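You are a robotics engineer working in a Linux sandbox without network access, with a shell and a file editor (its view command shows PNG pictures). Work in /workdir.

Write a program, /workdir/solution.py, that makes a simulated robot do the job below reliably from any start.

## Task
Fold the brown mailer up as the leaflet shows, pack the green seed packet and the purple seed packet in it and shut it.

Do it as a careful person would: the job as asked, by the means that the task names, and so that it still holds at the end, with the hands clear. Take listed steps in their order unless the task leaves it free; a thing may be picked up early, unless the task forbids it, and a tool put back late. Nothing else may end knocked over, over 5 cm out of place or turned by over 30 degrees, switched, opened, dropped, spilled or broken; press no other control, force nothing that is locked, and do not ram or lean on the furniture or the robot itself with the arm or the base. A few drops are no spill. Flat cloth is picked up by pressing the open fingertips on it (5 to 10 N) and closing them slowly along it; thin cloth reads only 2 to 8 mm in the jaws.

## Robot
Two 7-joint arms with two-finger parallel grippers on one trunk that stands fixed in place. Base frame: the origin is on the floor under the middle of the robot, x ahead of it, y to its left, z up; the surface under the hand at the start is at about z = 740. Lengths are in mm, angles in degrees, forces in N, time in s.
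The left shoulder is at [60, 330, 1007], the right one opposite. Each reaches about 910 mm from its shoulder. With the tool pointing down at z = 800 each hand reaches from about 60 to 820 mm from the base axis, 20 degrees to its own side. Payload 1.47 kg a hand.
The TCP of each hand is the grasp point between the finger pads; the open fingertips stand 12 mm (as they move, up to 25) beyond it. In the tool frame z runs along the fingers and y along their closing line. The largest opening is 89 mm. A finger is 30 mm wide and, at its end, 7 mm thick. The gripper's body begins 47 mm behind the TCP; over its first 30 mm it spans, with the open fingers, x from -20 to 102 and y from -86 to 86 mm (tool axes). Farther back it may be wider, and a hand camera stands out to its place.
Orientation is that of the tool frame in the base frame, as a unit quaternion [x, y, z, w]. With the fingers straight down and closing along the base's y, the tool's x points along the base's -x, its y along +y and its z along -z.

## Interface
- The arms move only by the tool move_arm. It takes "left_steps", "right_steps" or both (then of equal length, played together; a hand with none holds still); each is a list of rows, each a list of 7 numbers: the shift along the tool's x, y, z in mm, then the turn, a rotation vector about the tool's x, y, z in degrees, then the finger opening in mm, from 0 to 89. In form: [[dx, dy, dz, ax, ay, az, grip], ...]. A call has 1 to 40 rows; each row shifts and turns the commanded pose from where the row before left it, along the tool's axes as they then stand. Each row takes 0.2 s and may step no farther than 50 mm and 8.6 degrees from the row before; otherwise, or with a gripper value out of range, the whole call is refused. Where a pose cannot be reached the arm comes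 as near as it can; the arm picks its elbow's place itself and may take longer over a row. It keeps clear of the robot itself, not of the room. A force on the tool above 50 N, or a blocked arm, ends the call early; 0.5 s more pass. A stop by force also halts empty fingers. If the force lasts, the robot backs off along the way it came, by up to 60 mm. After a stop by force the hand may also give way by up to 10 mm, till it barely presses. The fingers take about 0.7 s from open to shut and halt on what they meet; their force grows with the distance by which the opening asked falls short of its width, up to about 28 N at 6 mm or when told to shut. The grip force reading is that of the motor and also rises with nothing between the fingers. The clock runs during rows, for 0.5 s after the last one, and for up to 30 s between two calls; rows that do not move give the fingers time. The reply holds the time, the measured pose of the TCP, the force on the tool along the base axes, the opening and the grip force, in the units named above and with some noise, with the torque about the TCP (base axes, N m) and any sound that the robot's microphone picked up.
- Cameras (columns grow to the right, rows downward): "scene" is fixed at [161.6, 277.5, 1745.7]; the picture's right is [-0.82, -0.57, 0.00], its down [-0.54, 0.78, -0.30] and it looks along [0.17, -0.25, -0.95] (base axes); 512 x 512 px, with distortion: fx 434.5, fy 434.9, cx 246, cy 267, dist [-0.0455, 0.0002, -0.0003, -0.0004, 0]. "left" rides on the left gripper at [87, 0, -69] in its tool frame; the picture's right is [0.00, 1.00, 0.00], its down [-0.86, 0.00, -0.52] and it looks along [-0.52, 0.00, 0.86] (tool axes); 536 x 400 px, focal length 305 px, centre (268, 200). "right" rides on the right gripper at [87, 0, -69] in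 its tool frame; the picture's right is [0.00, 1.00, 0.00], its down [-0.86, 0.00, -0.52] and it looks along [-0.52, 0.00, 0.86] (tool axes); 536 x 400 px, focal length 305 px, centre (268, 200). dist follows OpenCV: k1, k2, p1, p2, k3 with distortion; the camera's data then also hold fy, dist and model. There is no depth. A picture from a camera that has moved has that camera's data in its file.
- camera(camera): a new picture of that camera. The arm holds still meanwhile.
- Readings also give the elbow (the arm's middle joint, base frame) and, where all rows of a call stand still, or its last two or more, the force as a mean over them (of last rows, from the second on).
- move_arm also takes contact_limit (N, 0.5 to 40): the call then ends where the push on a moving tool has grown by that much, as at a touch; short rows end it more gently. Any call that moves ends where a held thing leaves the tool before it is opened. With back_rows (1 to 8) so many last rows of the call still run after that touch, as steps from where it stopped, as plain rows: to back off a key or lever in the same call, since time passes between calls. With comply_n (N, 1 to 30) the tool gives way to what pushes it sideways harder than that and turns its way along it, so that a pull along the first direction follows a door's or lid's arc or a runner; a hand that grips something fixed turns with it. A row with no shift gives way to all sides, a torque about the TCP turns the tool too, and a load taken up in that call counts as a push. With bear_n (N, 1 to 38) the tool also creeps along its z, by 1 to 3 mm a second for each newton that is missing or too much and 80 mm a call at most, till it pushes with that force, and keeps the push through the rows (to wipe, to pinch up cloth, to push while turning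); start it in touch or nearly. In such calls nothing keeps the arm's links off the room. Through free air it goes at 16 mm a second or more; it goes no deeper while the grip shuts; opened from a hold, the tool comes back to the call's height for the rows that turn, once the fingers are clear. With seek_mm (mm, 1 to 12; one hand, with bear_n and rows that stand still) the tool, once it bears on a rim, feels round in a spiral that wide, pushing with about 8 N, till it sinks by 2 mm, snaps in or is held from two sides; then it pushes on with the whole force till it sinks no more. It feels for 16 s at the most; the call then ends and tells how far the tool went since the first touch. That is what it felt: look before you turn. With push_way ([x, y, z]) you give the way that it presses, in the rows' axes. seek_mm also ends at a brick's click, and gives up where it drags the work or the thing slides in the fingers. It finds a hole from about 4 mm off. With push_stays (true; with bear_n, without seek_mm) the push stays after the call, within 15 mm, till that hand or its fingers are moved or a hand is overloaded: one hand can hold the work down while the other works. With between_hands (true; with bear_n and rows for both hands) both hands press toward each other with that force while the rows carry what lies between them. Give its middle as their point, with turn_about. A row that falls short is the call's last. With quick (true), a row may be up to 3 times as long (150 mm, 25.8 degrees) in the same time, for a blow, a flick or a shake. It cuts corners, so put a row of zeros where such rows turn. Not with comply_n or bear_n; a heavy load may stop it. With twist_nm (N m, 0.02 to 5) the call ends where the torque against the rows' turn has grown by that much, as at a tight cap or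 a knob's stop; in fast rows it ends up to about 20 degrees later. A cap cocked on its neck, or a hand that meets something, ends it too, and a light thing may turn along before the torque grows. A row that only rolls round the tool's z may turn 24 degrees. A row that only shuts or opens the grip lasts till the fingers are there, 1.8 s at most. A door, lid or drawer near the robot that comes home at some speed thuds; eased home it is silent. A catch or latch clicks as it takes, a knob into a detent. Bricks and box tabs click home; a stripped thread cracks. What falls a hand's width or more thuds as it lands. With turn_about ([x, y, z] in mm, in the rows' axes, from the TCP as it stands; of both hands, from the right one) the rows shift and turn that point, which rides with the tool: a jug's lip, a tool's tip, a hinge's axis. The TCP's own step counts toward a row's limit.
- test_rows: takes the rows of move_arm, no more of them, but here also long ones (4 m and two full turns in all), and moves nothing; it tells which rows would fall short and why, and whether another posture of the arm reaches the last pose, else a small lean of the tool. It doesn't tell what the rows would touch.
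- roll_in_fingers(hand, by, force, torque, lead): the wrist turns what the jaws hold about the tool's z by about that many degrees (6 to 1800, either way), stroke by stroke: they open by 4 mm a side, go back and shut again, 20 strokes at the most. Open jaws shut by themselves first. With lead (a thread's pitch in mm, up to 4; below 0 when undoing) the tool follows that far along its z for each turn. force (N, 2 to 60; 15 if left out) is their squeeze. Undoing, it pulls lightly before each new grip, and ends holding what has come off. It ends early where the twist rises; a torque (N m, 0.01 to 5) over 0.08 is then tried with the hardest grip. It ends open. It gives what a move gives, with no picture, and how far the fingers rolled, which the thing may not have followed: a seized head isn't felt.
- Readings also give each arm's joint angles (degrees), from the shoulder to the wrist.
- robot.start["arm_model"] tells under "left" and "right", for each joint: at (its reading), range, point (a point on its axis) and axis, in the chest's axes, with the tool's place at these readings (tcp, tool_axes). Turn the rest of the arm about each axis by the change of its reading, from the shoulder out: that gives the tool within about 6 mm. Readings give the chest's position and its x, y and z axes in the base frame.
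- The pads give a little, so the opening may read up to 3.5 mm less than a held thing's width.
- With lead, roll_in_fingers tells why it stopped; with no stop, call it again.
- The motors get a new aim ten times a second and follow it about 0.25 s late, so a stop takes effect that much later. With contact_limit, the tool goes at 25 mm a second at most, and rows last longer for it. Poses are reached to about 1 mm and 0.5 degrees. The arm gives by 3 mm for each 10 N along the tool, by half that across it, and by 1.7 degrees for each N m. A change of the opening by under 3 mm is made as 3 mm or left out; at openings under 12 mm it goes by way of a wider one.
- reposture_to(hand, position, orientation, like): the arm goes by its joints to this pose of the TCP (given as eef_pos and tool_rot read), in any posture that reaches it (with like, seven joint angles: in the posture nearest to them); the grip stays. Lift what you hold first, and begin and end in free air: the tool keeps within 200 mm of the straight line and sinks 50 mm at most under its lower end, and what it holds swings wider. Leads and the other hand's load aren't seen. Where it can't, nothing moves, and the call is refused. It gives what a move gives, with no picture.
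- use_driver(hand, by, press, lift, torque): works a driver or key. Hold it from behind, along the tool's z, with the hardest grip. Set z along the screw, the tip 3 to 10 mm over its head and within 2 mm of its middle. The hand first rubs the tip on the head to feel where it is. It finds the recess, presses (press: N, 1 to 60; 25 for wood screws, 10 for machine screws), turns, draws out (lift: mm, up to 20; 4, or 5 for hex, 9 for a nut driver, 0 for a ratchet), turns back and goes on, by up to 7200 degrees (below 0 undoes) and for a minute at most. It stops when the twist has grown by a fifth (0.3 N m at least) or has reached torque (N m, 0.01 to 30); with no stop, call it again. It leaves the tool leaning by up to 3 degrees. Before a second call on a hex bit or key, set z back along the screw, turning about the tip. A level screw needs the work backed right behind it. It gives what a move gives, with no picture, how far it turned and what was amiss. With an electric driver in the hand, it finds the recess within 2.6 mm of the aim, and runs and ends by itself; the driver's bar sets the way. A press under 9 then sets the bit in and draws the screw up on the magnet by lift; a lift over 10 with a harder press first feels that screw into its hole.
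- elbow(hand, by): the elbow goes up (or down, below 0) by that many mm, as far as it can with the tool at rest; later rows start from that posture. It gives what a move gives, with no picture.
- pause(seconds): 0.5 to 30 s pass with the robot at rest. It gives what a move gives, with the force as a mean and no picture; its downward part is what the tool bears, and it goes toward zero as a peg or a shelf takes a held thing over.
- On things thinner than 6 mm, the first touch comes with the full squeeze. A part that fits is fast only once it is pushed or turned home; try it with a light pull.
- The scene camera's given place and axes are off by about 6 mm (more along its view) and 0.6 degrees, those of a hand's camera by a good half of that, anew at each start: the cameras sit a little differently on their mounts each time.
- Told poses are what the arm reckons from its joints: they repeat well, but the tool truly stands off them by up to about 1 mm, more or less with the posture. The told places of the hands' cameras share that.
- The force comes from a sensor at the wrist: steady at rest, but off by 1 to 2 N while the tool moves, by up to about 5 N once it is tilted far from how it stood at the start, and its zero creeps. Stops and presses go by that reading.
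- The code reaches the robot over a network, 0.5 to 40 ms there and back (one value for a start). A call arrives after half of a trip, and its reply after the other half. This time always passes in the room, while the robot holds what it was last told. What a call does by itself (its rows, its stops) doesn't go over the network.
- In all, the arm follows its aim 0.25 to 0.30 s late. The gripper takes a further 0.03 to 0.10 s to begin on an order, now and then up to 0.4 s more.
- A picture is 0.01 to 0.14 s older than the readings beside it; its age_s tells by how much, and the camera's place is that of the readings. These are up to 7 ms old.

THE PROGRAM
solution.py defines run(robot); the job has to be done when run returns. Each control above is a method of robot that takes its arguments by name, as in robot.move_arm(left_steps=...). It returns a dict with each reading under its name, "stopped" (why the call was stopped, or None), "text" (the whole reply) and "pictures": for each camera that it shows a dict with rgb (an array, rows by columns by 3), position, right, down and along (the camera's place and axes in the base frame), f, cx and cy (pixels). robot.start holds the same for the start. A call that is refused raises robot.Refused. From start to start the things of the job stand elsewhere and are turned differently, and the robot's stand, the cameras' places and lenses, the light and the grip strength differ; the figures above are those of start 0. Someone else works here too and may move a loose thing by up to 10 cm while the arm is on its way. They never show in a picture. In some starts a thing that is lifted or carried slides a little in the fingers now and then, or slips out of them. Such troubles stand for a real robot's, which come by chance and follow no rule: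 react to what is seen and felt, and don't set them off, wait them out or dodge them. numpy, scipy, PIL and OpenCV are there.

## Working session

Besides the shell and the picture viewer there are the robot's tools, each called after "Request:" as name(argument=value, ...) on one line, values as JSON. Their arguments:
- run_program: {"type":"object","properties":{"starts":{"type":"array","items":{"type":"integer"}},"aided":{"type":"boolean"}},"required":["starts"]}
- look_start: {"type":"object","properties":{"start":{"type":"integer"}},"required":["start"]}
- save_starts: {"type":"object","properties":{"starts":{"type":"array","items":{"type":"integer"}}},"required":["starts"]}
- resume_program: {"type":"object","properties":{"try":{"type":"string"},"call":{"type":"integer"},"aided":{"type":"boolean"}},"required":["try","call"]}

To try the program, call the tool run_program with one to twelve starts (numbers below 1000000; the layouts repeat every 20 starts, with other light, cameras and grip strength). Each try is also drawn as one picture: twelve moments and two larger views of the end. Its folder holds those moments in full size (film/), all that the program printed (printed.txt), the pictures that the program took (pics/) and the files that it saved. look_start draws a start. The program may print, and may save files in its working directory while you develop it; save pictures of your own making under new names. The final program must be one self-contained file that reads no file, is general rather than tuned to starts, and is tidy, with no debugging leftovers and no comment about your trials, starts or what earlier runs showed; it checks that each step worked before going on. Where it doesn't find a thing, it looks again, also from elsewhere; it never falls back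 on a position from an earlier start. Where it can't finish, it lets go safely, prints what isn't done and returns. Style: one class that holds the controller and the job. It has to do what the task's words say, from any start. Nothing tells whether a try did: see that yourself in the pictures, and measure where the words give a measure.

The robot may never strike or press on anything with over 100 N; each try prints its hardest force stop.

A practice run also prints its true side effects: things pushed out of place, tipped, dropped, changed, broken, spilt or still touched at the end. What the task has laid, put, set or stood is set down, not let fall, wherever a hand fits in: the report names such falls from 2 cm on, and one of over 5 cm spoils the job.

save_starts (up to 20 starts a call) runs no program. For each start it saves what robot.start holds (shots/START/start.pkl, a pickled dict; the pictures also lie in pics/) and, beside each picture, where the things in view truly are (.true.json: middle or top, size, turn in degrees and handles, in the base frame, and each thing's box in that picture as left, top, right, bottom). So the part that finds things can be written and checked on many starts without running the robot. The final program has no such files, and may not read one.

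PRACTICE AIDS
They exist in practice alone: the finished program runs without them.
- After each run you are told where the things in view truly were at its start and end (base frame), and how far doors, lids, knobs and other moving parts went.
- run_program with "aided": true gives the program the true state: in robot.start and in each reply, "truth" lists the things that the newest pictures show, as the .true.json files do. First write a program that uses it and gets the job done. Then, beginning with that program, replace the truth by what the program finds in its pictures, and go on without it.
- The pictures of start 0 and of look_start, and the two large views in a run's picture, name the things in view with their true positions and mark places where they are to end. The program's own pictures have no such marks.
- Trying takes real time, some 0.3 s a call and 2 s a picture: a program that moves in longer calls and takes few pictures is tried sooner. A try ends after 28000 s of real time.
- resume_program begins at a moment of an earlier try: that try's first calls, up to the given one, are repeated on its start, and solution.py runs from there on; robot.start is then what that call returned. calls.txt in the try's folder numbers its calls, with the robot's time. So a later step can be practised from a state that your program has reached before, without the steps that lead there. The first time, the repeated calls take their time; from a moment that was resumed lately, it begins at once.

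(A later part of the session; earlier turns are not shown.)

```bash
cd /workdir && wc -l src/* && cat src/e_job.py
```

```text
   290 src/a_geometry.py
   344 src/b_poses.py
   340 src/c_motion.py
   315 src/d2_finding.py
   177 src/d_vision.py
   705 src/e_job.py
  2171 total

    # ---------------------------------------------------------------- holding the mailer

    def hover(self, hand, pose):
        """Takes a hand to a mailer-frame pose, and makes sure there that the mailer hasn't moved."""
        confirmed = False
        for _ in range(4):
            place = self.place
            self.travel(hand, self.world(pose))
            if self.duty[OTHER[hand]] or confirmed:
                return
            if not self.glance(hand):
                self.look(hand)
                confirmed = np.abs(self.place - place).max() < 5
            elif np.abs(self.place - place).max() < 5:
                self.place = place
                return
        raise RuntimeError('the mailer does not keep its place')

    def hold(self, hand, pose, push):
        """Presses the mailer down on the table. Returns how much higher than expected it was met."""
        self.hover(hand, moved(pose, 55 * Z))
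        self.go(hand, [moved(pose, 15 * Z)], step=20)
        self.tare(hand)
        self.duty[hand] = 'press'
        self.go(hand, [moved(pose, -8 * Z)], step=4, limit=3)
        self.bear(hand, push)
        return lowest_tip(self.local(self.measured(hand)))[2] - lowest_tip(pose)[2]

    def wall_grip(self, hand):
        return wall_pinch(SIGN[hand], bool(self.packed), self.angles[f'{hand} wing'] > 45)

    def pinch(self, hand):
        """Takes the front wall between the fingers; the other hand then lets go of it."""
        if self.duty[hand] == 'pinch':
            return
        pose = opened(self.wall_grip(hand), 40)
        entry = moved(pose, -30 * cosd(self.angles['front wall']) * X)
        self.hover(hand, moved(entry, -62 * pose[1][:, 2]))
        self.duty[hand] = 'pinch'
        self.ease(hand, [entry], limit=8)
        self.go(hand, [opened(pose, 14)])
        self.tare(hand)
        if not 1.2 < self.set_grip(hand, 0) < 6:
            raise RuntimeError('the fingers missed the front wall')
        self.angles['front wall'] = 90.0
        if self.duty[OTHER[hand]] == 'pinch':
            self.let_go(OTHER[hand])
        self.bear(hand, 8, level=False)

    def let_go(self, hand):
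        if self.duty[hand] == 'pinch':
            self.nudge(hand, 2 * Z)
            self.set_grip(hand, 30)
            self.nudge(hand, -67 * self.wall_grip(hand)[1][:, 2], step=20)
        elif self.duty[hand]:
            self.bear(hand, 5)
            self.nudge(hand, 45 * Z, step=12)
        self.duty[hand] = None

    def bring(self, place):
        """Slides the mailer to a place: by its front wall, or pressed under both hands while flat."""
        hands = self.carriers(place)
        if len(hands) == 1:
            self.pinch(hands[0])
            self.withdraw(OTHER[hands[0]])
            self.nudge(hands[0], 3 * Z)
        else:
            for hand in hands:
                self.hold(hand, slide_hold(SIGN[hand]), 8)
        places = self.place + np.linspace(0, 1, 7)[1:, None] * (place - self.place)
        self.move({hand: [self.world(self.local(self.aim[hand]), p) for p in places] for hand in hands},
                  step=12, sweep=4)
        self.place = place
        for hand in hands:
            if self.duty[hand] == 'press':
                self.let_go(hand)
            elif self.reading[hand + '_width'] < 1.2:
                raise RuntimeError('the front wall slipped out of the fingers')
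            else:
                self.bear(hand, 8, level=False)
        self.look(self.idle_hand())

    def drive_home(self, hand, poses, most, seconds):
        """Drives a fold on until it resists, and holds it there so that the crease sets."""
        for pose in poses:
            self.go(hand, [pose], step=8)
            if np.linalg.norm(self.force(hand)) > most:
                break
        self.call('pause', seconds=min(seconds, 30))

    def check(self, name, least):
        if self.angles[name] < least:
            raise RuntimeError(f'the {name} stands at {self.angles[name]:.0f} degrees only')

    # ---------------------------------------------------------------------------- folding

    def fold_front(self, attempt):
        """A pad bites the front wall's edge and lifts it; the finger then folds it well over."""
        ears = [side + ' front ear' for side in SIGN]
        if attempt:
            self.look('right', ('front wall', 0, 100))
            if self.angles['front wall'] < 50:
                self.angles.update(dict.fromkeys(ears, 0.0))
        hand = self.station('front', SIGN)
        s, holder = SIGN[hand], OTHER[hand]
        height = self.hold(holder, BASE_HOLD, 25) + 0.9
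        self.look(hand)
        if abs(height) > 2.5 and not attempt:
            self.table += height
            self.let_go(holder)
            self.survey()
            raise RuntimeError(f'the table was {height:.0f} mm off the height expected')
        start = self.angles['front wall'] - 15
        if self.is_flat():
            self.travel(hand, self.world(moved(front_bite(s), (-6, 0, 70))))
            if not any(self.lift_edge(hand, bite) for bite in (11, 13, 15)):
                raise RuntimeError('the front wall does not come up')
            start, self.angles['front wall'] = 15, 22.0
            self.look(hand)
        self.travel(hand, self.world(moved(front_push(s, start), (-14, 0, 30))))
        self.go(hand, [moved(front_push(s, start), -8 * X)], step=15)
        self.tare(hand)
        self.go(hand, [front_push(s, a) for a in np.arange(start, 141, 5)], step=8)
        self.drive_home(hand, [front_push(s, a) for a in (145, 149, 153, 157)], 15, 15 + 5 * attempt)
        self.angles.update(dict.fromkeys(ears, -14.0), **{'front wall': 85.0})
        self.go(hand, [front_push(s, a) for a in range(145, 60, -10)], step=12)
        self.nudge(hand, FRONT_RETREAT)
        self.look(hand, ('front wall', 0, 100))
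        self.check('front wall', 72)
        self.let_go(holder)

    def lift_edge(self, hand, bite):
        """True if the edge has stayed on the pad all the way up."""
        pose = moved(front_bite(SIGN[hand]), -6 * X)
        self.go(hand, [moved(pose, 25 * Z), moved(pose, 5 * Z)], step=15)
        self.tare(hand)
        self.nudge(hand, -6 * Z, step=3)
        self.bear(hand, 2.5, level=False)
        self.nudge(hand, 6 * X, step=3)
        for _ in range(10):
            push, _, weight = self.force(hand) * (-1, 1, 1)
            missing = bite - (push - 0.5 * max(0, weight))
            if missing < 0.7:
                break
            self.nudge(hand, (min(2, 0.6 * missing), 0, np.clip(0.2 * (weight - 2), -0.5, 0.5)))
        pose = self.local(self.aim[hand])
        self.go(hand, [edge_raised(pose, a) for a in (12, 24, 36, 48)], step=20)
        lifted = self.force(hand)[0] < -1.2
        self.nudge(hand, (-38, 0, 0), step=10)
        return lifted

    def fold_back(self, attempt):
        """The crease is broken by swinging the base up; then the wall is pushed well over."""
        self.look('right' if attempt else self.idle_hand(), ('back wall', 0, 100), ('front wall', 40, 100))
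        hand = self.station('back', SIGN)
        s, holder = SIGN[hand], OTHER[hand]
        self.pinch(hand)
        self.look(holder)
        if self.angles['back wall'] < 25:
            self.hold(holder, back_hold(-s), 18)
            grasp = moved(self.local(self.aim[hand]), 2 * Z)
            self.go(hand, [base_raised(grasp, a) for a in range(0, 101, 10)], step=15, rest=10)
            self.go(hand, [base_raised(grasp, a) for a in range(90, 29, -10)], step=15)
            self.let_go(holder)
            self.go(hand, [base_raised(grasp, a) for a in (20, 10, 0)], step=10)
            self.angles['back wall'] = 40.0
            self.look(holder, ('back wall', 0, 70))
            self.check('back wall', 25)
        self.hold(holder, side_hold(-s), 25)
        self.let_go(hand)
        self.look(hand)
        start = min(self.angles['back wall'] - 8, 65)
        entry = back_entry(s, start)
        self.travel(hand, self.world(entry[0]))
        self.go(hand, entry[1:])
        self.tare(hand)
        self.go(hand, [back_push(s, a) for a in np.arange(start, 141, 5)], step=15)
        self.drive_home(hand, [back_push(s, a) for a in (145, 149, 153, 157)], 13, 15 + 5 * attempt)
        self.go(hand, back_retreat(s), step=12)
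        self.angles.update({'back wall': 85.0, 'left back ear': -7.0, 'right back ear': -7.0})
        self.look(hand, ('back wall', 20, 100))
        self.check('back wall', 80)
        self.pinch(hand)
        self.let_go(holder)

    def idle_hand(self):
        return min(SIGN, key=lambda hand: (self.duty[hand] is not None, -SIGN[hand] * self.place[1]))

    def take_up(self, step, sides, *folds):
        """Readies a step on one of these sides: the mailer placed, and pinched by the other hand."""
        hand = self.station(step, sides)
        self.pinch(OTHER[hand])
        self.look(hand, *((f'{hand} {name}', low, high) for name, low, high in folds))
        return hand

    def sides_without(self, part):
        return [side for side in SIGN if f'{side} {part}' not in self.done]

    def fold_ears(self, attempt):
        """A fingertip sweeps each ear of one side almost flat against its wall."""
        if attempt:
            self.look(self.idle_hand())
        hand = self.take_up('ears', self.sides_without('ears'), ('front ear', -50, 120), ('back ear', -50, 120))
        self.turn_ears_in(hand)
        self.done.add(f'{hand} ears')

    def turn_ears_in(self, hand):
        s, ears = SIGN[hand], {f'{hand} back ear': 1, f'{hand} front ear': -1}
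        for seconds in (6, 20, 30):
            short = [name for name in ears if self.angles[name] < 85]
            if not short:
                return
            for name in short:
                start = np.clip(self.angles[name] - 25, -60, 30)
                way = [ear_push(s, ears[name], a) for a in (*np.linspace(start, 90, 10), *range(95, 166, 10))]
                self.travel(hand, self.world(ear_entry(s, ears[name], start)))
                self.go(hand, way[:1], step=15)
                self.go(hand, way[1:], step=10)
                self.call('pause', seconds=seconds)
                self.go(hand, way[-2:9:-1] + [moved(way[10], (0, 15 * s, 5)), moved(way[10], (0, 60 * s, 70))], step=15)
                self.angles[name] = 92.0
            self.look(hand, *((name, -50, 120) for name in ears))
        for name in ears:
            self.check(name, 80)

    def fold_side(self, attempt):
        """Stands one side wall up, rolls its inner wall down over the ears and seats the tab."""
        sides = self.sides_without('side')
        folds = [('wall', 0, 94), ('inner wall', 0, 100)] * 2 if attempt else []
        if attempt:
            self.look(self.idle_hand(), *((f'{side} {name}', *span) for side in sides for name, *span in folds))
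        begun = [side for side in sides if self.angles[f'{side} wall'] > 30]
        hand = self.take_up('side', begun or sides, *folds)
        s, wall = SIGN[hand], f'{hand} wall'
        if self.angles[wall] < 30:
            self.look(hand, (f'{hand} front ear', 40, 120), (f'{hand} back ear', 40, 120))
            self.turn_ears_in(hand)
        if self.angles[wall] < LATCHED and len(sides) == 2:
            self.right_back_wall(hand)
        if self.angles[wall] < 30:
            self.stand_side_up(hand)
        if self.angles[wall] < LATCHED:
            self.clicked = False
            self.roll_side_in(hand, 10 + 5 * attempt)
        else:
            astride = opened(side_clamp(s)[0], 30)
            self.travel(hand, self.world(moved(astride, 66 * Z)))
            self.tare(hand)
            self.ease(hand, [astride])
        self.drag_tab_down(hand)
        self.seat_tab(hand)
        if not self.clicked and attempt < 3:
            raise RuntimeError(f'the {hand} tab has not clicked home')
        self.done.add(f'{hand} side')
        held = ['front wall', 'back wall'] + [name for name in NAMES if hand in name and 'wing' not in name]
        self.angles.update(dict.fromkeys(held, 90.0))
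        self.locked.update(held)

    def right_back_wall(self, hand):
        """While the back wall leans back, its ears stand in the way of the rims."""
        way = back_righting(SIGN[hand])
        self.travel(hand, self.world(way[0]))
        self.go(hand, way[1:], step=15, rest=25)
        self.go(hand, way[-2::-1], step=20)
        self.angles['back wall'] = 85.0

    def stand_side_up(self, hand):
        """The holding hand tips the mailer, so that the other can get under its side."""
        s, holder, wall = SIGN[hand], OTHER[hand], f'{hand} wall'
        sweep, grasp = side_sweep(s), self.local(self.aim[holder])
        self.travel(hand, self.world(moved(sweep[0], 60 * Z)))
        self.move({hand: [self.world(sweep[0])], holder: [self.world(tipped(grasp, s))]}, step=15, sweep=3)
        self.go(hand, sweep[1:2], step=10)
        self.move({hand: [self.world(sweep[2])], holder: [self.world(grasp)]}, sweep=3)
        self.bear(holder, 12, level=False)
        self.go(hand, sweep[3:5], step=10)
        self.ease(hand, sweep[5:], limit=15, rest=15)
        self.go(hand, sweep[-2:5:-1] + [side_pose(s, 130, 100, 45, 0), side_pose(s, 170, 130, 45, 0)], step=15)
        self.angles.update({wall: 50.0, f'{hand} rim': 35.0, f'{hand} inner wall': 5.0})
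        self.look(hand, (wall, 0, 90), (f'{hand} inner wall', 0, 70))
        self.check(wall, 30)

    def roll_side_in(self, hand, seconds):
        """The rim's crease is set first: it then presses the tab into its slot as that comes over it."""
        s = SIGN[hand]
        catch = side_catch(s)
        self.travel(hand, self.world(moved(catch[0], (0, 10 * s, 55))))
        self.go(hand, catch[:1], step=15)
        self.tare(hand)
        self.ease(hand, catch[1:], limit=15)
        self.drive_home(hand, rim_crease(s), 10, seconds)
        self.angles.update({f'{hand} wall': 52.0, f'{hand} rim': 56.0, f'{hand} inner wall': 30.0})
        for _ in range(3):
            for pose in side_roll(s):
                self.go(hand, [pose], limit=20, sweep=4)
                if np.linalg.norm(self.force(hand)) > 12 or self.reading[hand + '_width'] > pose[2] + 8:
                    break
            else:
                return
            self.set_grip(hand, min(89, self.reading[hand + '_width'] + 10))
        raise RuntimeError(f'the {hand} side jams')

    def drag_tab_down(self, hand):
        """Clamped against the ears, the inner wall has its tab over the slot; the pads drag it in."""
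        wall = f'{hand} wall'
        if self.set_grip(hand, 0) > 20:
            raise RuntimeError(f'the {hand} inner wall does not lie against the ears')
        self.go(hand, side_clamp(SIGN[hand]), sweep=2, rest=1)
        top = self.measured(hand)[0][2]
        for _ in range(12):
< truncated lines 320-415 >
...[pose, moved(pose, 70 * Z)]).min()
            skin = box_points(hand_boxes(pose))
            room = min((skin[:, 2] - self.table - map_value(self.heights, skin)).min(), 0)
            room += min(box_distances(hand_boxes(pose), mailer_points(self.shape())).min() - 10, 0) * 10
            if spare > 5:
                far = np.linalg.norm(pose[0] - self.arms[hand]['point'][0])
                grips.append((room + min(spare, 30) - far / 10, hand, pose))
        return [grip[1:] for grip in sorted(grips, key=lambda grip: -grip[0])]

    def pick(self, colour, hands):
        """Lifts a packet a little with one of these hands, and returns that hand."""
        for height in (70, 110, 55, 150):
            if colour not in self.packets:
                self.seek_packet(colour)
            grips = self.grips_for(colour, hands)
            if not grips:
                raise RuntimeError(f'the {colour} packet is out of reach')
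            hand, pose = grips[0]
            self.travel(hand, *(moved(pose, (height + more) * Z) for more in (0, 40)))
            found = self.find_packet(self.snap(hand), colour)
            if not found:
                del self.packets[colour]
                continue
            x, y, yaw = self.packets[colour] = found[0][1]
            aimed = bearing(pose[1][:, 0])
            grip = packet_grip(x, y, aimed + wrap(2 * (yaw - aimed)) / 2, self.floor_at(x, y), 76)
            if np.linalg.norm(grip[0] - pose[0]) < 20:
                break
        else:
            raise RuntimeError(f'the {colour} packet does not keep its place')
        self.move({hand: [moved(grip, 30 * Z)]}, step=20)
        if not self.move({hand: [grip]}, limit=6):
            raise RuntimeError(f'the fingers met something at the {colour} packet')
        self.load[hand] = colour
        if abs(self.set_grip(hand, 44) - PACKET[1]) > 5:
            raise RuntimeError(f'the fingers missed the {colour} packet')
        self.seated = self.seat_in_hand(hand)
        self.move({hand: [moved(self.aim[hand], 28 * Z)]}, step=10)
        return hand

    def seat_in_hand(self, hand):
        """How far toward the camera and downward from the fingertips the held packet appears."""
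        view, (position, axes, _) = self.snap(hand), self.measured(hand)
        level = axes @ turn(Y, 15)
        middle = position + reach(PACKET[1]) * axes[:, 2] - 2 * level[:, 2]
        patches = self.blobs(view, self.load[hand])
        if not patches or self.reading[hand + '_width'] < PACKET[1] - 6:
            raise RuntimeError('the packet is no longer in the fingers')
        outline = max(patches, key=cv2.contourArea)
        last_row = outline[..., 1].min() + 85  # the far end is often lost in glare

        def score(v):
            return self.packet_overlap(view, outline, middle + level @ v[:3], level @ turn(Y, v[3]), last_row)

        first = self.climb(score, np.zeros(4), (5, 2, 4, 3))[0]
        return self.climb(score, first, (-3, 1, 3, 3))[0][[0, 2]]

    def slid(self, hand):
        """How far the held packet has slid that way since it was taken, if it has at all."""
        change = self.seat_in_hand(hand) - self.seated
        return change * (np.abs(change) > 3)

    def set_down(self, hand, grip, sunk):
        """Lowers the held packet toward a base-frame grip and lets it go. False if it rests too high."""
        if self.move({hand: [moved(grip, (10 + max(0, sunk)) * Z)]}, limit=4):
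            self.move({hand: [moved(grip, -5 * Z)]}, step=3, limit=4)
        if self.measured(hand)[0][2] > grip[0][2] + 15 + max(0, sunk):
            self.move({hand: [moved(self.aim[hand], 12 * Z)]})
            return False
        self.set_grip(hand, 62)
        self.load[hand] = None
        self.move({hand: [moved(self.aim[hand], 75 * Z)]}, step=20)
        return True

    def parking(self, hand, colour, room, place):
        """Poses over free spots for a packet, the best first; room maps the distance from what must stay clear."""
        taken = self.with_packets(self.heights) > 0
        room = np.minimum.reduce([room, distance_to(taken), distance_to(~self.support) + 10,
                                  distance_to(map_of(mailer_points(self.shape())))])
        shoulder = self.arms[hand]['point'][0][:2]
        spots = MAP_POINTS[::3, ::3][room[::3, ::3] > 60]
        spots = spots[np.linalg.norm(spots - shoulder, axis=1) < 620]
        worth = np.minimum(np.linalg.norm(spots - place[:2], axis=1), 380) \
            - 0.3 * np.linalg.norm(spots - self.packets[colour][:2], axis=1)
        grips = [packet_grip(*spot, bearing(spot - shoulder) + aside, self.table + 6, 44)
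                 for spot in spots[np.argsort(-worth)][:90:3] for aside in (0, 45, -45, 90, -90)]
        return [moved(grip, 22 * Z) for grip, gaps in zip(grips, grips and self.clearances(hand, grips))
                if (gaps > (0, -np.inf, UNREACHABLE, 0)).all()]

    def park(self, colour, room, place):
        """Moves a packet out of the way of the mailer, which is to go to a place."""
        hands = [hand for hand in SIGN if self.parking(hand, colour, room, place)]
        if not hands:
            self.shunned.append(place)
            raise RuntimeError(f'there is no free spot for the {colour} packet')
        if all(next(self.clearances(hand, [grip]))[0] < 8 for hand, grip in self.grips_for(colour, hands)):
            self.station('make way', ['left'], colour)
            return
        hand = self.pick(colour, hands)
        self.travel(hand, *self.parking(hand, colour, room, place)[:20])
        self.set_down(hand, moved(self.aim[hand], -28 * Z), 10)
        self.packets[colour] = vec(*self.aim[hand][0][:2], bearing(self.aim[hand][1][:, 0]))
        self.note_packets([self.snap(hand)])

    def pack(self, attempt):
        """Lays the next packet in the middle of the box, the second on the first."""
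        colour = next(c for c in COLOURS if c not in self.packed)
        if attempt:
            self.look(self.idle_hand())
        if colour not in self.packets:
            self.seek_packet(colour)
        if not self.in_box(*self.packets[colour][:2]):
            hands = sorted({hand for hand, _ in self.grips_for(colour, SIGN)},
                           key=lambda h: -SIGN[h] * (self.packets[colour][1] - self.place[1]))
            hand = self.station('pack', hands[:1] or ['right'], colour)
            for h in SIGN:
                self.let_go(h)
            self.look(OTHER[hand])
            self.pick(colour, [hand])
            self.glance(OTHER[hand])
            self.withdraw(OTHER[hand])
            self.travel(hand, *(self.world(packet_grip(0, 165 * SIGN[hand], 180, z, 44)) for z in (28, 75)))
            self.lay_in(hand)
        self.settle(colour, self.place)
        if not self.in_box(*self.packets[colour][:2]):
            raise RuntimeError(f'the {colour} packet is not in the box')
        self.packed.append(colour)

    def lay_in(self, hand):
        """Sets the held packet down in the box, a little nearer to its back than to its front."""
        for offset in (2.5, 2.5, -1, 5):
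            along, sunk = self.slid(hand)
            self.travel(hand, self.world(packet_grip(along - 12, 0, 180, 82 + max(0, sunk), 44)))
            place = self.place
            if self.glance(hand) and apart(self.place, place) > 15:
                continue
            along, sunk = self.slid(hand)
            grip = self.world(packet_grip(offset + along, 0, 180, self.floor_at(*self.place[:2]) - self.table, 44))
            self.move({hand: [moved(grip, (self.aim[hand][0][2] - grip[0][2]) * Z)]})
            if self.set_down(hand, grip, sunk):
                return
        raise RuntimeError('the packet does not go in')

    # --------------------------------------------------------------------------- shutting

    def turn_wing_in(self, hand):
        s, name = SIGN[hand], f'{hand} wing'
        for seconds in (5, 20, 30):
            if self.angles[name] >= 89:
                return
            start = np.clip(self.angles[name] - 25, 0, 45)
            way = [wing_push(s, a, self.angles['lid']) for a in (*np.linspace(start, 90, 8), *range(95, 166, 10))]
            entry = moved(way[0], 14 * X)
            self.travel(hand, self.world(moved(entry, (0, 40 * s, 10))))
            self.go(hand, [entry] + way, step=10)
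            self.call('pause', seconds=seconds)
            self.go(hand, way[-2:7:-1] + [moved(way[8], (0, 15 * s, 5)), moved(way[8], (0, 70 * s, 45))], step=15)
            self.angles[name] = 93.0
            self.look(hand, ('lid', -30, 30), (name, 0, 120))
        self.check(name, 86)

    def fold_wing(self, attempt):
        """Folds the first wing; its side is then free for a hand that holds the box by the rim."""
        if attempt:
            self.look(self.idle_hand())
        hand = self.take_up('wing', [OTHER[self.station('lid', SIGN)]], ('wing', 0, 120))
        self.turn_wing_in(hand)
        self.done.add(f'{hand} wing')

    def shut(self, attempt):
        """Folds the other wing, creases the flap, tucks it in and presses the lid home."""
        hand = self.sides_without('wing')[0]
        s, holder = SIGN[hand], OTHER[hand]
        tucked = attempt and self.is_tucked(hand)
        if self.angles['lid'] < 10:
            self.station('lid', [hand])
        self.hold(holder, rim_hold(-s), 22)
        self.let_go(hand)
        self.look(hand)
        if tucked:
            self.travel(hand, self.world(moved(lid_press(s, 70, 80, 0), 25 * Z)))
        else:
            if self.angles['lid'] > 10:
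                self.raise_lid(hand)
            self.turn_wing_in(hand)
            if self.angles['flap'] < 55:
                self.crease_flap(hand)
            self.tip_lid(hand)
            self.tuck(hand)
        self.press_lid(hand)
        self.let_go(holder)
        if not self.is_tucked(hand):
            raise RuntimeError('the lid springs open again')

    def is_tucked(self, hand):
        self.look(hand, *[('lid', -50, 94), ('flap', 0, 110)] * 2)
        return self.angles['lid'] > TUCKED and self.angles['flap'] > TUCKED

    def raise_lid(self, hand):
        """Pushes a half-shut lid back until it stays upright, so that all can be done again."""
        way = [lid_lift(lid, self.angles['flap']) for lid in np.linspace(self.angles['lid'], -50, 10)]
        self.travel(hand, self.world(moved(way[0], (-15, 0, 60))))
        self.ease(hand, [moved(way[0], -15 * X)], limit=8)
        self.go(hand, way, step=15, rest=10)
        self.go(hand, way[-2:2:-1] + [moved(way[3], (-25, 0, 50))], step=15)
        self.angles['lid'] = 0.0
        self.look(hand, *[('lid', -50, 40), ('flap', 0, 100)] * 2, (f'{hand} wing', 45, 120))

    def crease_flap(self, hand):
        """Pinches the flap and lays the lid back under it."""
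        s, lid = SIGN[hand], self.angles['lid']
        tilt = min(lid + self.angles['flap'], 20)
        pose = flap_pinch(s, lid, tilt, 56)
        self.travel(hand, self.world(moved(pose, -50 * pose[1][:, 2])))
        self.ease(hand, [pose], limit=8)
        if not 1.2 < self.set_grip(hand, 0) < 6:
            raise RuntimeError('the fingers missed the flap')
        self.go(hand, [flap_pinch(s, lid + k * (-90 - lid), tilt + k * (30 - tilt)) for k in np.linspace(0, 1, 11)],
                step=12, rest=15)
        self.go(hand, [flap_pinch(s, a, 28) for a in range(-80, -39, 10)], step=15)
        if self.reading[hand + '_width'] < 1.2:
            raise RuntimeError('the flap slipped out of the fingers')
        self.set_grip(hand, 30)
        self.move({hand: [moved(self.aim[hand], -50 * self.aim[hand][1][:, 2])]})
        self.angles.update({'lid': -42.0, 'flap': 66.0})

    def tip_lid(self, hand):
        """Pushes the lid far enough forward that it stays leaning over the box."""
        start = max(self.angles['lid'] - 5, -47)
        entry = moved(lid_push(start), 14 * X)
        self.travel(hand, *(self.world(moved(entry, shift)) for shift in (70 * Z, 90 * SIGN[hand] * Y)))
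        self.go(hand, [entry], step=20)
        self.go(hand, [lid_push(a) for a in np.linspace(start, 70, 10)], step=15, rest=5)
        self.go(hand, [lid_push(a) for a in range(60, 11, -12)] + [moved(lid_push(12), (10, 0, 50))], step=15)
        self.angles['lid'] = 29.0
        self.look(hand, ('lid', -30, 60), ('flap', 0, 100))
        self.check('lid', 18)
        self.check('flap', 40)

    def tuck(self, hand):
        """Guides the flap in behind the front wall while the lid comes down."""
        s, lid, flap = SIGN[hand], self.angles['lid'], self.angles['flap']
        entry = tuck_grip(s, lid, flap, np.interp(lid + flap, (90, 150), (-20, 10)), slack=16)
        self.travel(hand, self.world(moved(entry, 45 * Z)))
        self.ease(hand, [entry], limit=8)
        self.ease(hand, tuck_way(s, lid), step=5, sweep=4)
        self.ease(hand, lid_way(s), step=5, sweep=4)

    def press_lid(self, hand):
        """The height at which the finger comes to rest tells whether the lid is flush."""
        home = lid_press(SIGN[hand], 93, 80, 0)
        for limit in (6, 9):
            self.go(hand, [home], step=3, limit=limit)
            gap = self.local(self.measured(hand))[0][2] - home[0][2]
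            if gap < 6:
                break
        self.nudge(hand, 60 * Z, step=15)
        self.angles.update({'lid': 90.0, 'flap': 90.0})
        if gap >= 6:
            raise RuntimeError('the lid does not go home')

    # ---------------------------------------------------------------------------- the job

    def steps(self):
        return [('find the mailer', lambda attempt: self.survey()),
                ('fold the front wall up', self.fold_front),
                ('fold the back wall up', self.fold_back),
                ('turn the first two ears in', self.fold_ears),
                ('turn the other two ears in', self.fold_ears),
                ('fold the first side', self.fold_side),
                ('fold the second side', self.fold_side),
                ('pack the green packet', self.pack),
                ('pack the purple packet', self.pack),
                ('fold the first wing', self.fold_wing),
                ('shut the lid', self.shut)]

    def perform(self, title, step):
        """Tries a step several times, each try from a fresh look. True once it has worked."""
        for attempt in range(5):
            try:
                step(attempt)
                self.shunned = []
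                return True
            except (RuntimeError, self.robot.Refused) as trouble:
                print(f'{title}: {trouble}')
                self.back_off()
        return False

    def run(self):
        left = self.steps()
        while left and self.perform(*left[0]):
            left.pop(0)
        for hand in SIGN:
            self.withdraw(hand)
        print('Not done: ' + ', '.join(title for title, _ in left) if left else 'The mailer is packed and shut.')


def run(robot):
    Packer(robot).run()
```

```bash
cd /workdir && cat src/d2_finding.py
```

```text
    def glance(self, hand, *folds):
        """Measures the mailer from where the hand stands; folds are (name, low, high) to search.

        False, with nothing changed, if the picture doesn't bear the result out.
        """
        view = self.snap(hand)
        place, angles = self.place, dict(self.angles)
        for moved_away in (False, True):
            if moved_away:
                self.search([view], place, (120, 120, 48))
            self.fit([view], (14, 7))
            unscanned = self.place, dict(self.angles)
            for name, low, high in folds:
                self.scan(view, name, low, high)
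            results = [(self.fit([view]), self.place, self.angles)]
            if folds:
                self.place, self.angles = unscanned
                results.append((self.fit([view]) - 0.12, self.place, self.angles))
            quality, self.place, self.angles = max(results, key=lambda result: result[0])
            if quality > 0.55:
                if any(self.duty.values()) and apart(self.place, place) > 25:
                    raise RuntimeError('the mailer is not where the hand holds it')
                self.note_packets([view])
                return True
            self.place, self.angles = place, dict(angles)
        return False

    def look(self, hand, *folds):
        """Measures the mailer from above, trying other places if need be."""
        s = SIGN[hand]
        eyes = [(-15, 110 * s, 330), (-100, 130 * s, 330), (-15, 200 * s, 320), (-150, 40 * s, 360), (90, 160 * s, 350)]
        if not self.duty[OTHER[hand]]:
            self.withdraw(OTHER[hand])
        for first in range(3):
            poses = [self.world(looking(vec(*eye), (0, 35 * s, 20), azimuth * s))
                     for eye in eyes[first:] + eyes[:first] for azimuth in (90, 50, 0, -45)]
            self.travel(hand, *(pose for pose, spare in zip(poses, self.spare(hand, poses)) if spare > 15))
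            if self.glance(hand, *folds) or (first and self.glance(hand, *self.loose_folds(), *folds)):
                return
        raise RuntimeError('the mailer is not seen as it should be')

    def loose_folds(self):
        """(name, low, high) of each fold that is bent and that nothing holds at its angle."""
        return [(name, self.angles[name] - 30, min(self.angles[name] + 30, 110)) for name in NAMES
                if abs(self.angles[name]) > 10 and name not in self.locked]

    def overview(self, sides, x=440):
        """Pictures of the table from high up, each hand at the given y."""
        views = []
        for hand, y in sides.items():
            eye = vec(x, y, self.table + 450)
            self.travel(hand, *(looking(eye, eye - Z, azimuth, 89) for azimuth in (0, 30, -30)))
            views.append(self.snap(hand))
            self.set_grip(hand, 0)
            views.append(self.snap(hand))
        return views

    def survey(self):
        """Finds the flat blank, calibrates both cameras on it, and maps the table."""
        views = []
        self.place = None
        for hand in SIGN:
            self.straighten(hand, self.home(hand))
        for left, right, x in ((270, -150, 440), (80, -330, 520), (450, 20, 520)):
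            views += self.overview({'right': right, 'left': left} if right < 0 else {'left': left, 'right': right}, x)
            self.search(views[::2], vec(450, 50, 0), (280, 460, 180))
            if self.fit(views[::2], (14, 12, 9, 6, 4), calibrate=True) > 0.6:
                break
            self.place, self.mount = None, {hand: np.zeros(6) for hand in SIGN}
        else:
            raise RuntimeError('no flat mailer in sight')
        self.angles = dict.fromkeys(NAMES, 0.0)
        for hand in SIGN:
            self.withdraw(OTHER[hand])
            shoulder, middle = self.arms[hand]['point'][0], self.world((vec(60, 0, 330), np.eye(3), 0))[0]
            away = (middle - shoulder) * (1, 1, 0)
            eye = middle - max(0, np.linalg.norm(away) - 560) * unit(away)
            for way in (-1, 1):
                self.travel(hand, *(looking(eye, eye - Z, bearing(away) + way * a) for a in (70, 50, 30)))
                views.append(self.snap(hand))
        self.balance(views)
        if self.fit(views, (12, 9, 6, 4, 3), calibrate=True) < 0.75:
            self.mount = {hand: np.zeros(6) for hand in SIGN}
            raise RuntimeError('the pictures of the blank do not agree')
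        self.blocked[:] = True
        self.note_packets(views)
        self.map_table(views)

    def balance(self, views):
        """Takes each camera's colour cast out, by the colour of the card."""
        points = carried(self.shape(), FACE_PANEL, FACE_POINT)
        for hand in SIGN:
            colours = []
            for view in (v for v in views if v['hand'] == hand):
                pixels = self.project(view, points)
                pixels = np.round(pixels[sample(view['card'], pixels) > 0.99]).astype(int)
                colours += list(view['rgb'][pixels[:, 1], pixels[:, 0]])
            if len(colours) > 50:
                self.white[hand] = vec(175, 145, 103) / np.median(colours, axis=0)
        for view in views:
            self.develop(view)

    def map_table(self, views):
        """Marks as blocked all that no view shows to be bare table, mailer or packet."""
        floor = np.dstack([MAP_POINTS, np.full(self.blocked.shape, self.table)])
        bare = np.any([sample(view['table'], self.project(view, floor)) > 0.9 for view in views], axis=0)
        bare = cv2.morphologyEx(np.uint8(bare), cv2.MORPH_OPEN, np.ones((2, 2), np.uint8)) > 0
        own = distance_to(map_of(np.vstack([mailer_points(self.shape())]
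                                           + [packet_points(p) for p in self.packets.values()]))) < 13
        free = cv2.morphologyEx(np.uint8(bare | own), cv2.MORPH_CLOSE, np.ones((5, 5), np.uint8))
        parts = cv2.connectedComponents(free)[1]
        free = parts == map_value(parts, self.place)
        top = cv2.fillConvexPoly(np.zeros(free.shape, np.uint8), cv2.convexHull(cv2.findNonZero(np.uint8(free & bare))), 1)
        # Between the robot and the table's front edge there is neither table nor obstacle.
        front = np.where(top.any(0), top.argmax(0), len(top))
        front = np.minimum(front, np.median(front[front < len(top)]) + 4)
        self.support = distance_to(top == 0) > 8
        self.blocked = ~free & (np.arange(len(top))[:, None] > front + 1)
        self.heights = self.height_map(0)

    def height_map(self, margin):
        """How high the hands must keep: things near free table count as low, those further in as tall."""
        inside = distance_to(distance_to(self.blocked) > margin)
        return np.where(inside > 0, np.clip(1.4 * inside, 100, 260), -2.0)

    def loose_packets(self):
        return [colour for colour in self.packets if colour not in self.packed and colour not in self.load.values()]

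    def with_packets(self, heights, margin=5):
        loose = [packet_points(self.packets[colour]) for colour in self.loose_packets()]
        if not loose:
            return heights
        return np.maximum(heights, np.where(distance_to(map_of(np.vstack(loose))) <= margin, PACKET[2], -2))

    def packet_overlap(self, view, outline, middle, axes, last_row=1000):
        """Intersection over union of a blob's outline and a packet's, as the view would show it."""
        hull = cv2.convexHull(np.float32(self.project(view, middle + (CORNERS * PACKET / 2) @ axes.T)))
        window = cv2.convexHull(np.float32(grid((-1000, 1500), (-1000, last_row))))
        (area, hull), (blob_area, outline) = (cv2.intersectConvexConvex(window, part) for part in (hull, outline))
        shared = cv2.intersectConvexConvex(hull, outline)[0] if area and blob_area else 0
        return shared / (area + blob_area - shared + 1e-9)

    @staticmethod
    def blobs(view, colour):
        """Convex outlines of the patches of a colour."""
        mask = cv2.morphologyEx(np.uint8(view[colour]), cv2.MORPH_OPEN, np.ones((2, 2), np.uint8))
        mask = cv2.morphologyEx(mask, cv2.MORPH_CLOSE, np.ones((7, 7), np.uint8))
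        hulls = map(cv2.convexHull, cv2.findContours(mask, cv2.RETR_EXTERNAL, cv2.CHAIN_APPROX_SIMPLE)[0])
        return [np.float32(hull) for hull in hulls if cv2.contourArea(hull) > 600]

    @staticmethod
    def climb(score, start, step):
        """The values near start with the best score, and that score."""
        simplex = start + np.vstack([np.zeros(len(start)), np.diag(step)])
        best = minimize(lambda v: -score(v), start, method='Nelder-Mead',
                        options=dict(initial_simplex=simplex, xatol=0.2, fatol=1e-3))
        return best.x, -best.fun

    def in_mailer(self, x, y):
        return (turn(Z, -self.place[2]) @ vec(x - self.place[0], y - self.place[1], 0))[:2]

    def in_box(self, x, y):
        return bool(np.all(np.abs(self.in_mailer(x, y)) < (49, 72)))

    def floor_at(self, x, y):
        """The height of what a packet lies on there."""
        return self.table + self.in_box(x, y) * (CARD + PACKET[2] * len(self.packed))

    def find_packet(self, view, colour):
        """(match, place) for each packet of a colour that a view shows lying flat, the best first."""
        found = []
        for outline in self.blobs(view, colour):
            corners = outline.reshape(-1, 2)
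            middle = corners.mean(0)
            x, y = self.place[:2]
            for _ in range(2):
                z = self.floor_at(x, y) + PACKET[2] / 2
                x, y, _ = self.on_level(view, middle, z)
            ring = middle + (corners - middle) * 1.25
            if sum(sample(view[key], ring) for key in ('table', 'card')).mean() < 0.5 and not self.in_box(x, y):
                continue

            def score(v):
                return self.packet_overlap(view, outline, vec(v[0], v[1], z), turn(Z, v[2]))

            start = max((vec(x, y, yaw) for yaw in range(0, 180, 20)), key=score)
            if score(start) > 0.4:
                place, match = self.climb(score, start, (6, 6, 10))
                if match > (0.7 if self.in_box(x, y) else 0.84):
                    found.append((match, place))
        return sorted(found, key=lambda f: -f[0])

    def find_patches(self, view, colour):
        """(place, size) of each patch of a colour over the free table that may be a packet, however it lies."""
        found = []
        for outline in self.blobs(view, colour):
            corners = self.on_level(view, outline.reshape(-1, 2), self.table + 35)
            (x, y), size, yaw = cv2.minAreaRect(np.float32(corners[:, :2]))
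            if 40 < max(size) < 115 and map_value(self.support & ~self.blocked, vec(x, y)):
                found.append((vec(x, y, yaw + 90 * (size[0] < size[1])), vec(max(size), min(size))))
        return found

    def note_packets(self, views):
        """Keeps the places of the loose packets up to date."""
        for colour in COLOURS:
            if colour not in self.packed and colour not in self.load.values():
                found = [f for view in views for f in self.find_packet(view, colour)]
                if found:
                    self.packets[colour] = max(found, key=lambda f: f[0])[1]

    # --------------------------------------------------------------------------- planning

    def postures(self, hand, poses, places):
        """For mailer-frame poses at each place: the degrees to spare, and the arm's links in that frame."""
        turns, origins = turn(Z, places[:, 2])[:, None], places * (1, 1, 0) + self.table * Z
        positions = spread(np.array([p[0] for p in poses]), places) + self.table * Z
        joints, spare = self.solve(hand, positions.reshape(-1, 3),
                                   (turns @ np.array([p[1] for p in poses])).reshape(-1, 3, 3))
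        spare = spare.reshape(len(places), -1).min(1)
        spare[np.ptp(joints[:, 6].reshape(len(places), -1), axis=1) > 150] = -1
        links = self.links(hand, joints).reshape(len(places), len(poses), -1, 3)
        return spare, (links - origins[:, None, None]) @ turns

    def workable(self, hand, strokes, places, least):
        """Those places at which the arms can make the strokes, with so many degrees and mm to spare."""
        for poses, hold in strokes:
            if not len(places):
                break
            spare, links = self.postures(hand, poses, places)
            if hold:
                other_spare, other_links = self.postures(OTHER[hand], [hold], places)
                rooms = [arm_room(hand_boxes(pose), links[:, k], hand_boxes(hold), other_links[:, 0]) - 10
                         for k, pose in enumerate(poses)]
                spare = np.min([spare, other_spare, *rooms], axis=0)
            places = places[spare > least]
        return places

    def is_flat(self):
        return self.angles['front wall'] < 45

    def carriers(self, place):
        """The hands that can take the mailer to a place: both while it is flat, else one, or none."""
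        places = self.place + np.linspace(0, 1, 4)[:, None] * (place - self.place)
        if self.is_flat():
            return list(SIGN) * (len(self.workable('left', [([slide_hold(1)], slide_hold(-1))], places, 3)) == 4)
        for hand in sorted(SIGN, key=lambda h: (self.duty[h] != 'pinch', self.angles[f'{h} wing'] > 45,
                                                -SIGN[h] * place[1])):
            poses = [self.local(self.world(self.wall_grip(hand), p)) for p in places]
            if self.postures(hand, poses, self.place[None])[0][0] > 8:
                return [hand]
        return []

    def best_place(self, step, side, heights, least, wanted):
        """(place, points swept) for the nearest place with room and reach for a step, or None."""
        strokes, feet = needs(step, SIGN[side])
        body = np.maximum(mailer_points(folded(self.angles))[::3], (-np.inf, -np.inf, 0))
        cloud = underside(np.vstack([body] + [box_points(hand_boxes(pose))
                                              for poses, hold in strokes for pose in poses + [hold] if pose]))
        places = np.vstack([self.place, grid(np.arange(280, 561, 15), np.arange(-200, 361, 15), np.arange(-40, 61, 10))])
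        places = places[map_value(self.support, spread(np.c_[feet, np.zeros(len(feet))], places)).all(1)]
        for place in self.shunned:
            places = places[apart(places, place) > 45]
        if wanted:
            room = distance_to(map_of(packet_points(self.packets[wanted])))
            places = places[map_value(room, spread(body, places)).min(1) > 65]
        for points in (cloud[::41], cloud[::7], cloud):
            places = places[(points[:, 2] + 1 > map_value(heights, spread(points, places))).all(1)]
        for batch in np.array_split(places[np.argsort(apart(places, self.place))], len(places) // 60 + 1):
            for place in self.workable(side, strokes, batch, least):
                # On its way the flat blank may turn less than the hands do.
                shares = np.linspace(0, 1, 6)[:, None]
                shares = np.vstack([shares * (1, 1, 1), shares * (0.9, 0.9, 0.6 if self.is_flat() else 1)])
                passed = spread(body, self.place + shares * (place - self.place))
                crossed = (passed[..., 2] < map_value(heights, passed)).sum(1)
                if apart(place, self.place) == 0 or (crossed.max() <= crossed[0] and self.carriers(place)):
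                    return place, np.vstack([*passed, spread(cloud, place)[0]])
        return None

    def plan(self, step, sides, wanted):
        """(hand, place, map of the distance from what is swept, packets in the way) for a step."""
        for spare_packets, margin, least in ((True, 10, 15), (True, 8, 9), (False, 10, 12), (False, 3, 6)):
            heights = self.height_map(margin)
            if spare_packets:
                heights = self.with_packets(heights, margin + 3)
            plans = {side: self.best_place(step, side, heights, least, wanted) for side in sides}
            plans = {side: plan for side, plan in plans.items() if plan}
            if plans:
                side = min(plans, key=lambda s: apart(plans[s][0], self.place) + 60 * (self.duty[s] == 'pinch'))
                place, swept = plans[side]
                room = distance_to(map_of(swept[swept[:, 2] < PACKET[2] + 8]))
                return side, place, room, [colour for colour in self.loose_packets() if not spare_packets
                                           and map_value(room, packet_points(self.packets[colour])).min() < 16]
        raise RuntimeError('there is no room on the table for this step')

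    def station(self, step, sides, wanted=None):
        """Puts the mailer where one of these hands can do a step, and returns that hand.

        Packets that leave no such place are moved out of the way first. Around a wanted packet
        there is room left for a hand.
        """
        for _ in range(4):
            side, place, room, in_way = self.plan(step, sides, wanted)
            if not in_way:
                break
            self.park(in_way[0], room, place)
        else:
            raise RuntimeError('the packets stay in the way')
        for _ in range(8):
            if apart(self.place, place) < 12 or not self.carriers(place):
                break
            self.bring(place)
        if apart(self.place, place) > 20:
            raise RuntimeError('the mailer does not follow the hands')
        return side
```

```bash
cd /workdir && sed -n 312,420p src/e_job.py
```

```text
            push = self.force(hand)
            if top - self.measured(hand)[0][2] > 3 or np.linalg.norm(push) > 40:
                break
            self.nudge(hand, 0.1 * push * (1, 1, 0) - np.clip(0.25 * (42 - push[2]), 1, 3) * Z)
        self.move({hand: [opened(self.measured(hand), 0)]})
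        self.set_grip(hand, 25)
        self.nudge(hand, 66 * Z, step=20)
        self.angles.update({f'{hand} {part}': 90.0 for part in ('wall', 'rim', 'inner wall', 'front ear', 'back ear')})
        self.look(hand, (wall, 30, 94))
        if self.angles[wall] < LATCHED:
            self.angles.update({f'{hand} rim': 56.0, f'{hand} inner wall': 60.0})
            raise RuntimeError(f'the {hand} side springs open again')
        self.angles[wall] = 90.0

    def seat_tab(self, hand):
        """Presses on the rim, so that the tab goes all the way home."""
        self.travel(hand, *map(self.world, over_rim(SIGN[hand])))
        self.nudge(hand, -27 * Z, step=8)
        self.tare(hand)
        self.bear(hand, 22, level=False)
        if not self.clicked:
            self.bear(hand, 34, level=False)
        self.nudge(hand, 40 * Z, step=15)
        self.angles['back wall'] = 90.0
        self.look(hand, (f'{hand} wall', 30, 94))
        self.check(f'{hand} wall', LATCHED)

    # ---------------------------------------------------------------------------- packing

    def seek_packet(self, colour):
        """Looks over the table, from several places, for a packet that isn't where it was."""
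        self.packets.pop(colour, None)
        patches = []
        for hand, y, x in (('right', -150, 440), ('left', 250, 440), ('right', -300, 520), ('right', 30, 360)):
            self.withdraw(OTHER[hand])
            views = self.overview({hand: y}, x)
            self.note_packets(views)
            if colour in self.packets:
                return
            patches += [patch for view in views for patch in self.find_patches(view, colour)]
        if not patches:
            raise RuntimeError(f'the {colour} packet is not in sight')
        self.settle(colour, max(patches, key=lambda patch: patch[1].prod())[0])

    def look_down(self, spot):
        """A picture of a spot near the mailer from as straight above as an arm gets."""
        hand = min(SIGN, key=lambda h: np.linalg.norm(spot[:2] - self.arms[h]['point'][0][:2]))
        target = vec(*spot[:2], self.table)
        homeward = unit((self.arms[hand]['point'][0] - target) * (1, 1, 0))
        poses = [looking(target + 340 * Z + aside * homeward, target, azimuth, 89)
                 for aside in (0, 60, 120) for azimuth in (0, 45, -45, 90, -90)]
        self.withdraw(OTHER[hand])
        self.travel(hand, *(pose for pose, spare in zip(poses, self.spare(hand, poses)) if spare > 15))
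        self.glance(hand)
        return self.snap(hand)

    def settle(self, colour, spot):
        """Drags a packet until it lies flat; in the box, in the middle and clear of where the flap will come."""
        for _ in range(8):
            view = self.look_down(spot)
            self.packets.pop(colour, None)
            patches, flat = self.find_patches(view, colour), self.find_packet(view, colour)
            if not patches:
                break
            spot, size = (flat[0][1], PACKET[:2]) if flat else max(patches, key=lambda patch: patch[1].prod())
            (u, v), askew = self.in_mailer(*spot[:2]), spot[2] - self.place[2]
            inside, forward = abs(u) < 50 and abs(v) < 76, size @ np.abs([cosd(askew), sind(askew)]) / 2 - u > 45
            if flat and not (inside and (forward or abs(v) > 12)):
                self.packets[colour] = spot
                return
            way = turn(Z, self.place[2]) @ (vec(12 * forward, -v, 0) if inside else vec(u, v, 0))
            if size[1] < 36:
                across = turn(Z, spot[2]) @ Y
                way = 30 * across * np.sign(across @ way)
            point = vec(*spot[:2], self.table) + 3 * unit(way)
            self.drag(view['hand'], point, np.clip(np.linalg.norm(way), 10, 30) * unit(way))
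        raise RuntimeError(f'the {colour} packet does not lie as it should')

    def drag(self, hand, point, shift):
        """Shut fingers come down on what lies over a point of the table, and draw it along."""
        azimuths = self.place[2] + vec(180, 150, 210, 120, 240, 60, 300, 0)
        poses = [pressing(point + 66 * Z, lean(azimuth, 15) @ down(azimuth), 0) for azimuth in azimuths]
        self.travel(hand, *(moved(pose, 35 * Z) for pose, room in zip(poses, self.clearances(hand, poses))
                            if room[0] > 0 and room[2] > 0))
        if not self.move({hand: [moved(self.aim[hand], -90 * Z)]}, step=10, limit=3):
            pose = moved(self.aim[hand], -1.5 * Z)
            self.move({hand: [pose, moved(pose, shift)]}, step=5)
        self.move({hand: [moved(self.aim[hand], (self.table + 130 - self.aim[hand][0][2]) * Z)]}, step=20)

    def grips_for(self, colour, hands):
        """(hand, pose) of the grips on a packet that the arms can make, the roomiest first."""
        x, y, yaw = self.packets[colour]
        grips = []
        for hand, way in ((hand, yaw + half) for hand in hands for half in (0, 180)):
            pose = packet_grip(x, y, way, self.floor_at(x, y), 76)
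            spare = self.spare(hand, [pose, moved(pose, 70 * Z)]).min()
            skin = box_points(hand_boxes(pose))
            room = min((skin[:, 2] - self.table - map_value(self.heights, skin)).min(), 0)
            room += min(box_distances(hand_boxes(pose), mailer_points(self.shape())).min() - 10, 0) * 10
            if spare > 5:
                far = np.linalg.norm(pose[0] - self.arms[hand]['point'][0])
                grips.append((room + min(spare, 30) - far / 10, hand, pose))
        return [grip[1:] for grip in sorted(grips, key=lambda grip: -grip[0])]

    def pick(self, colour, hands):
        """Lifts a packet a little with one of these hands, and returns that hand."""
        for height in (70, 110, 55, 150):
            if colour not in self.packets:
                self.seek_packet(colour)
```

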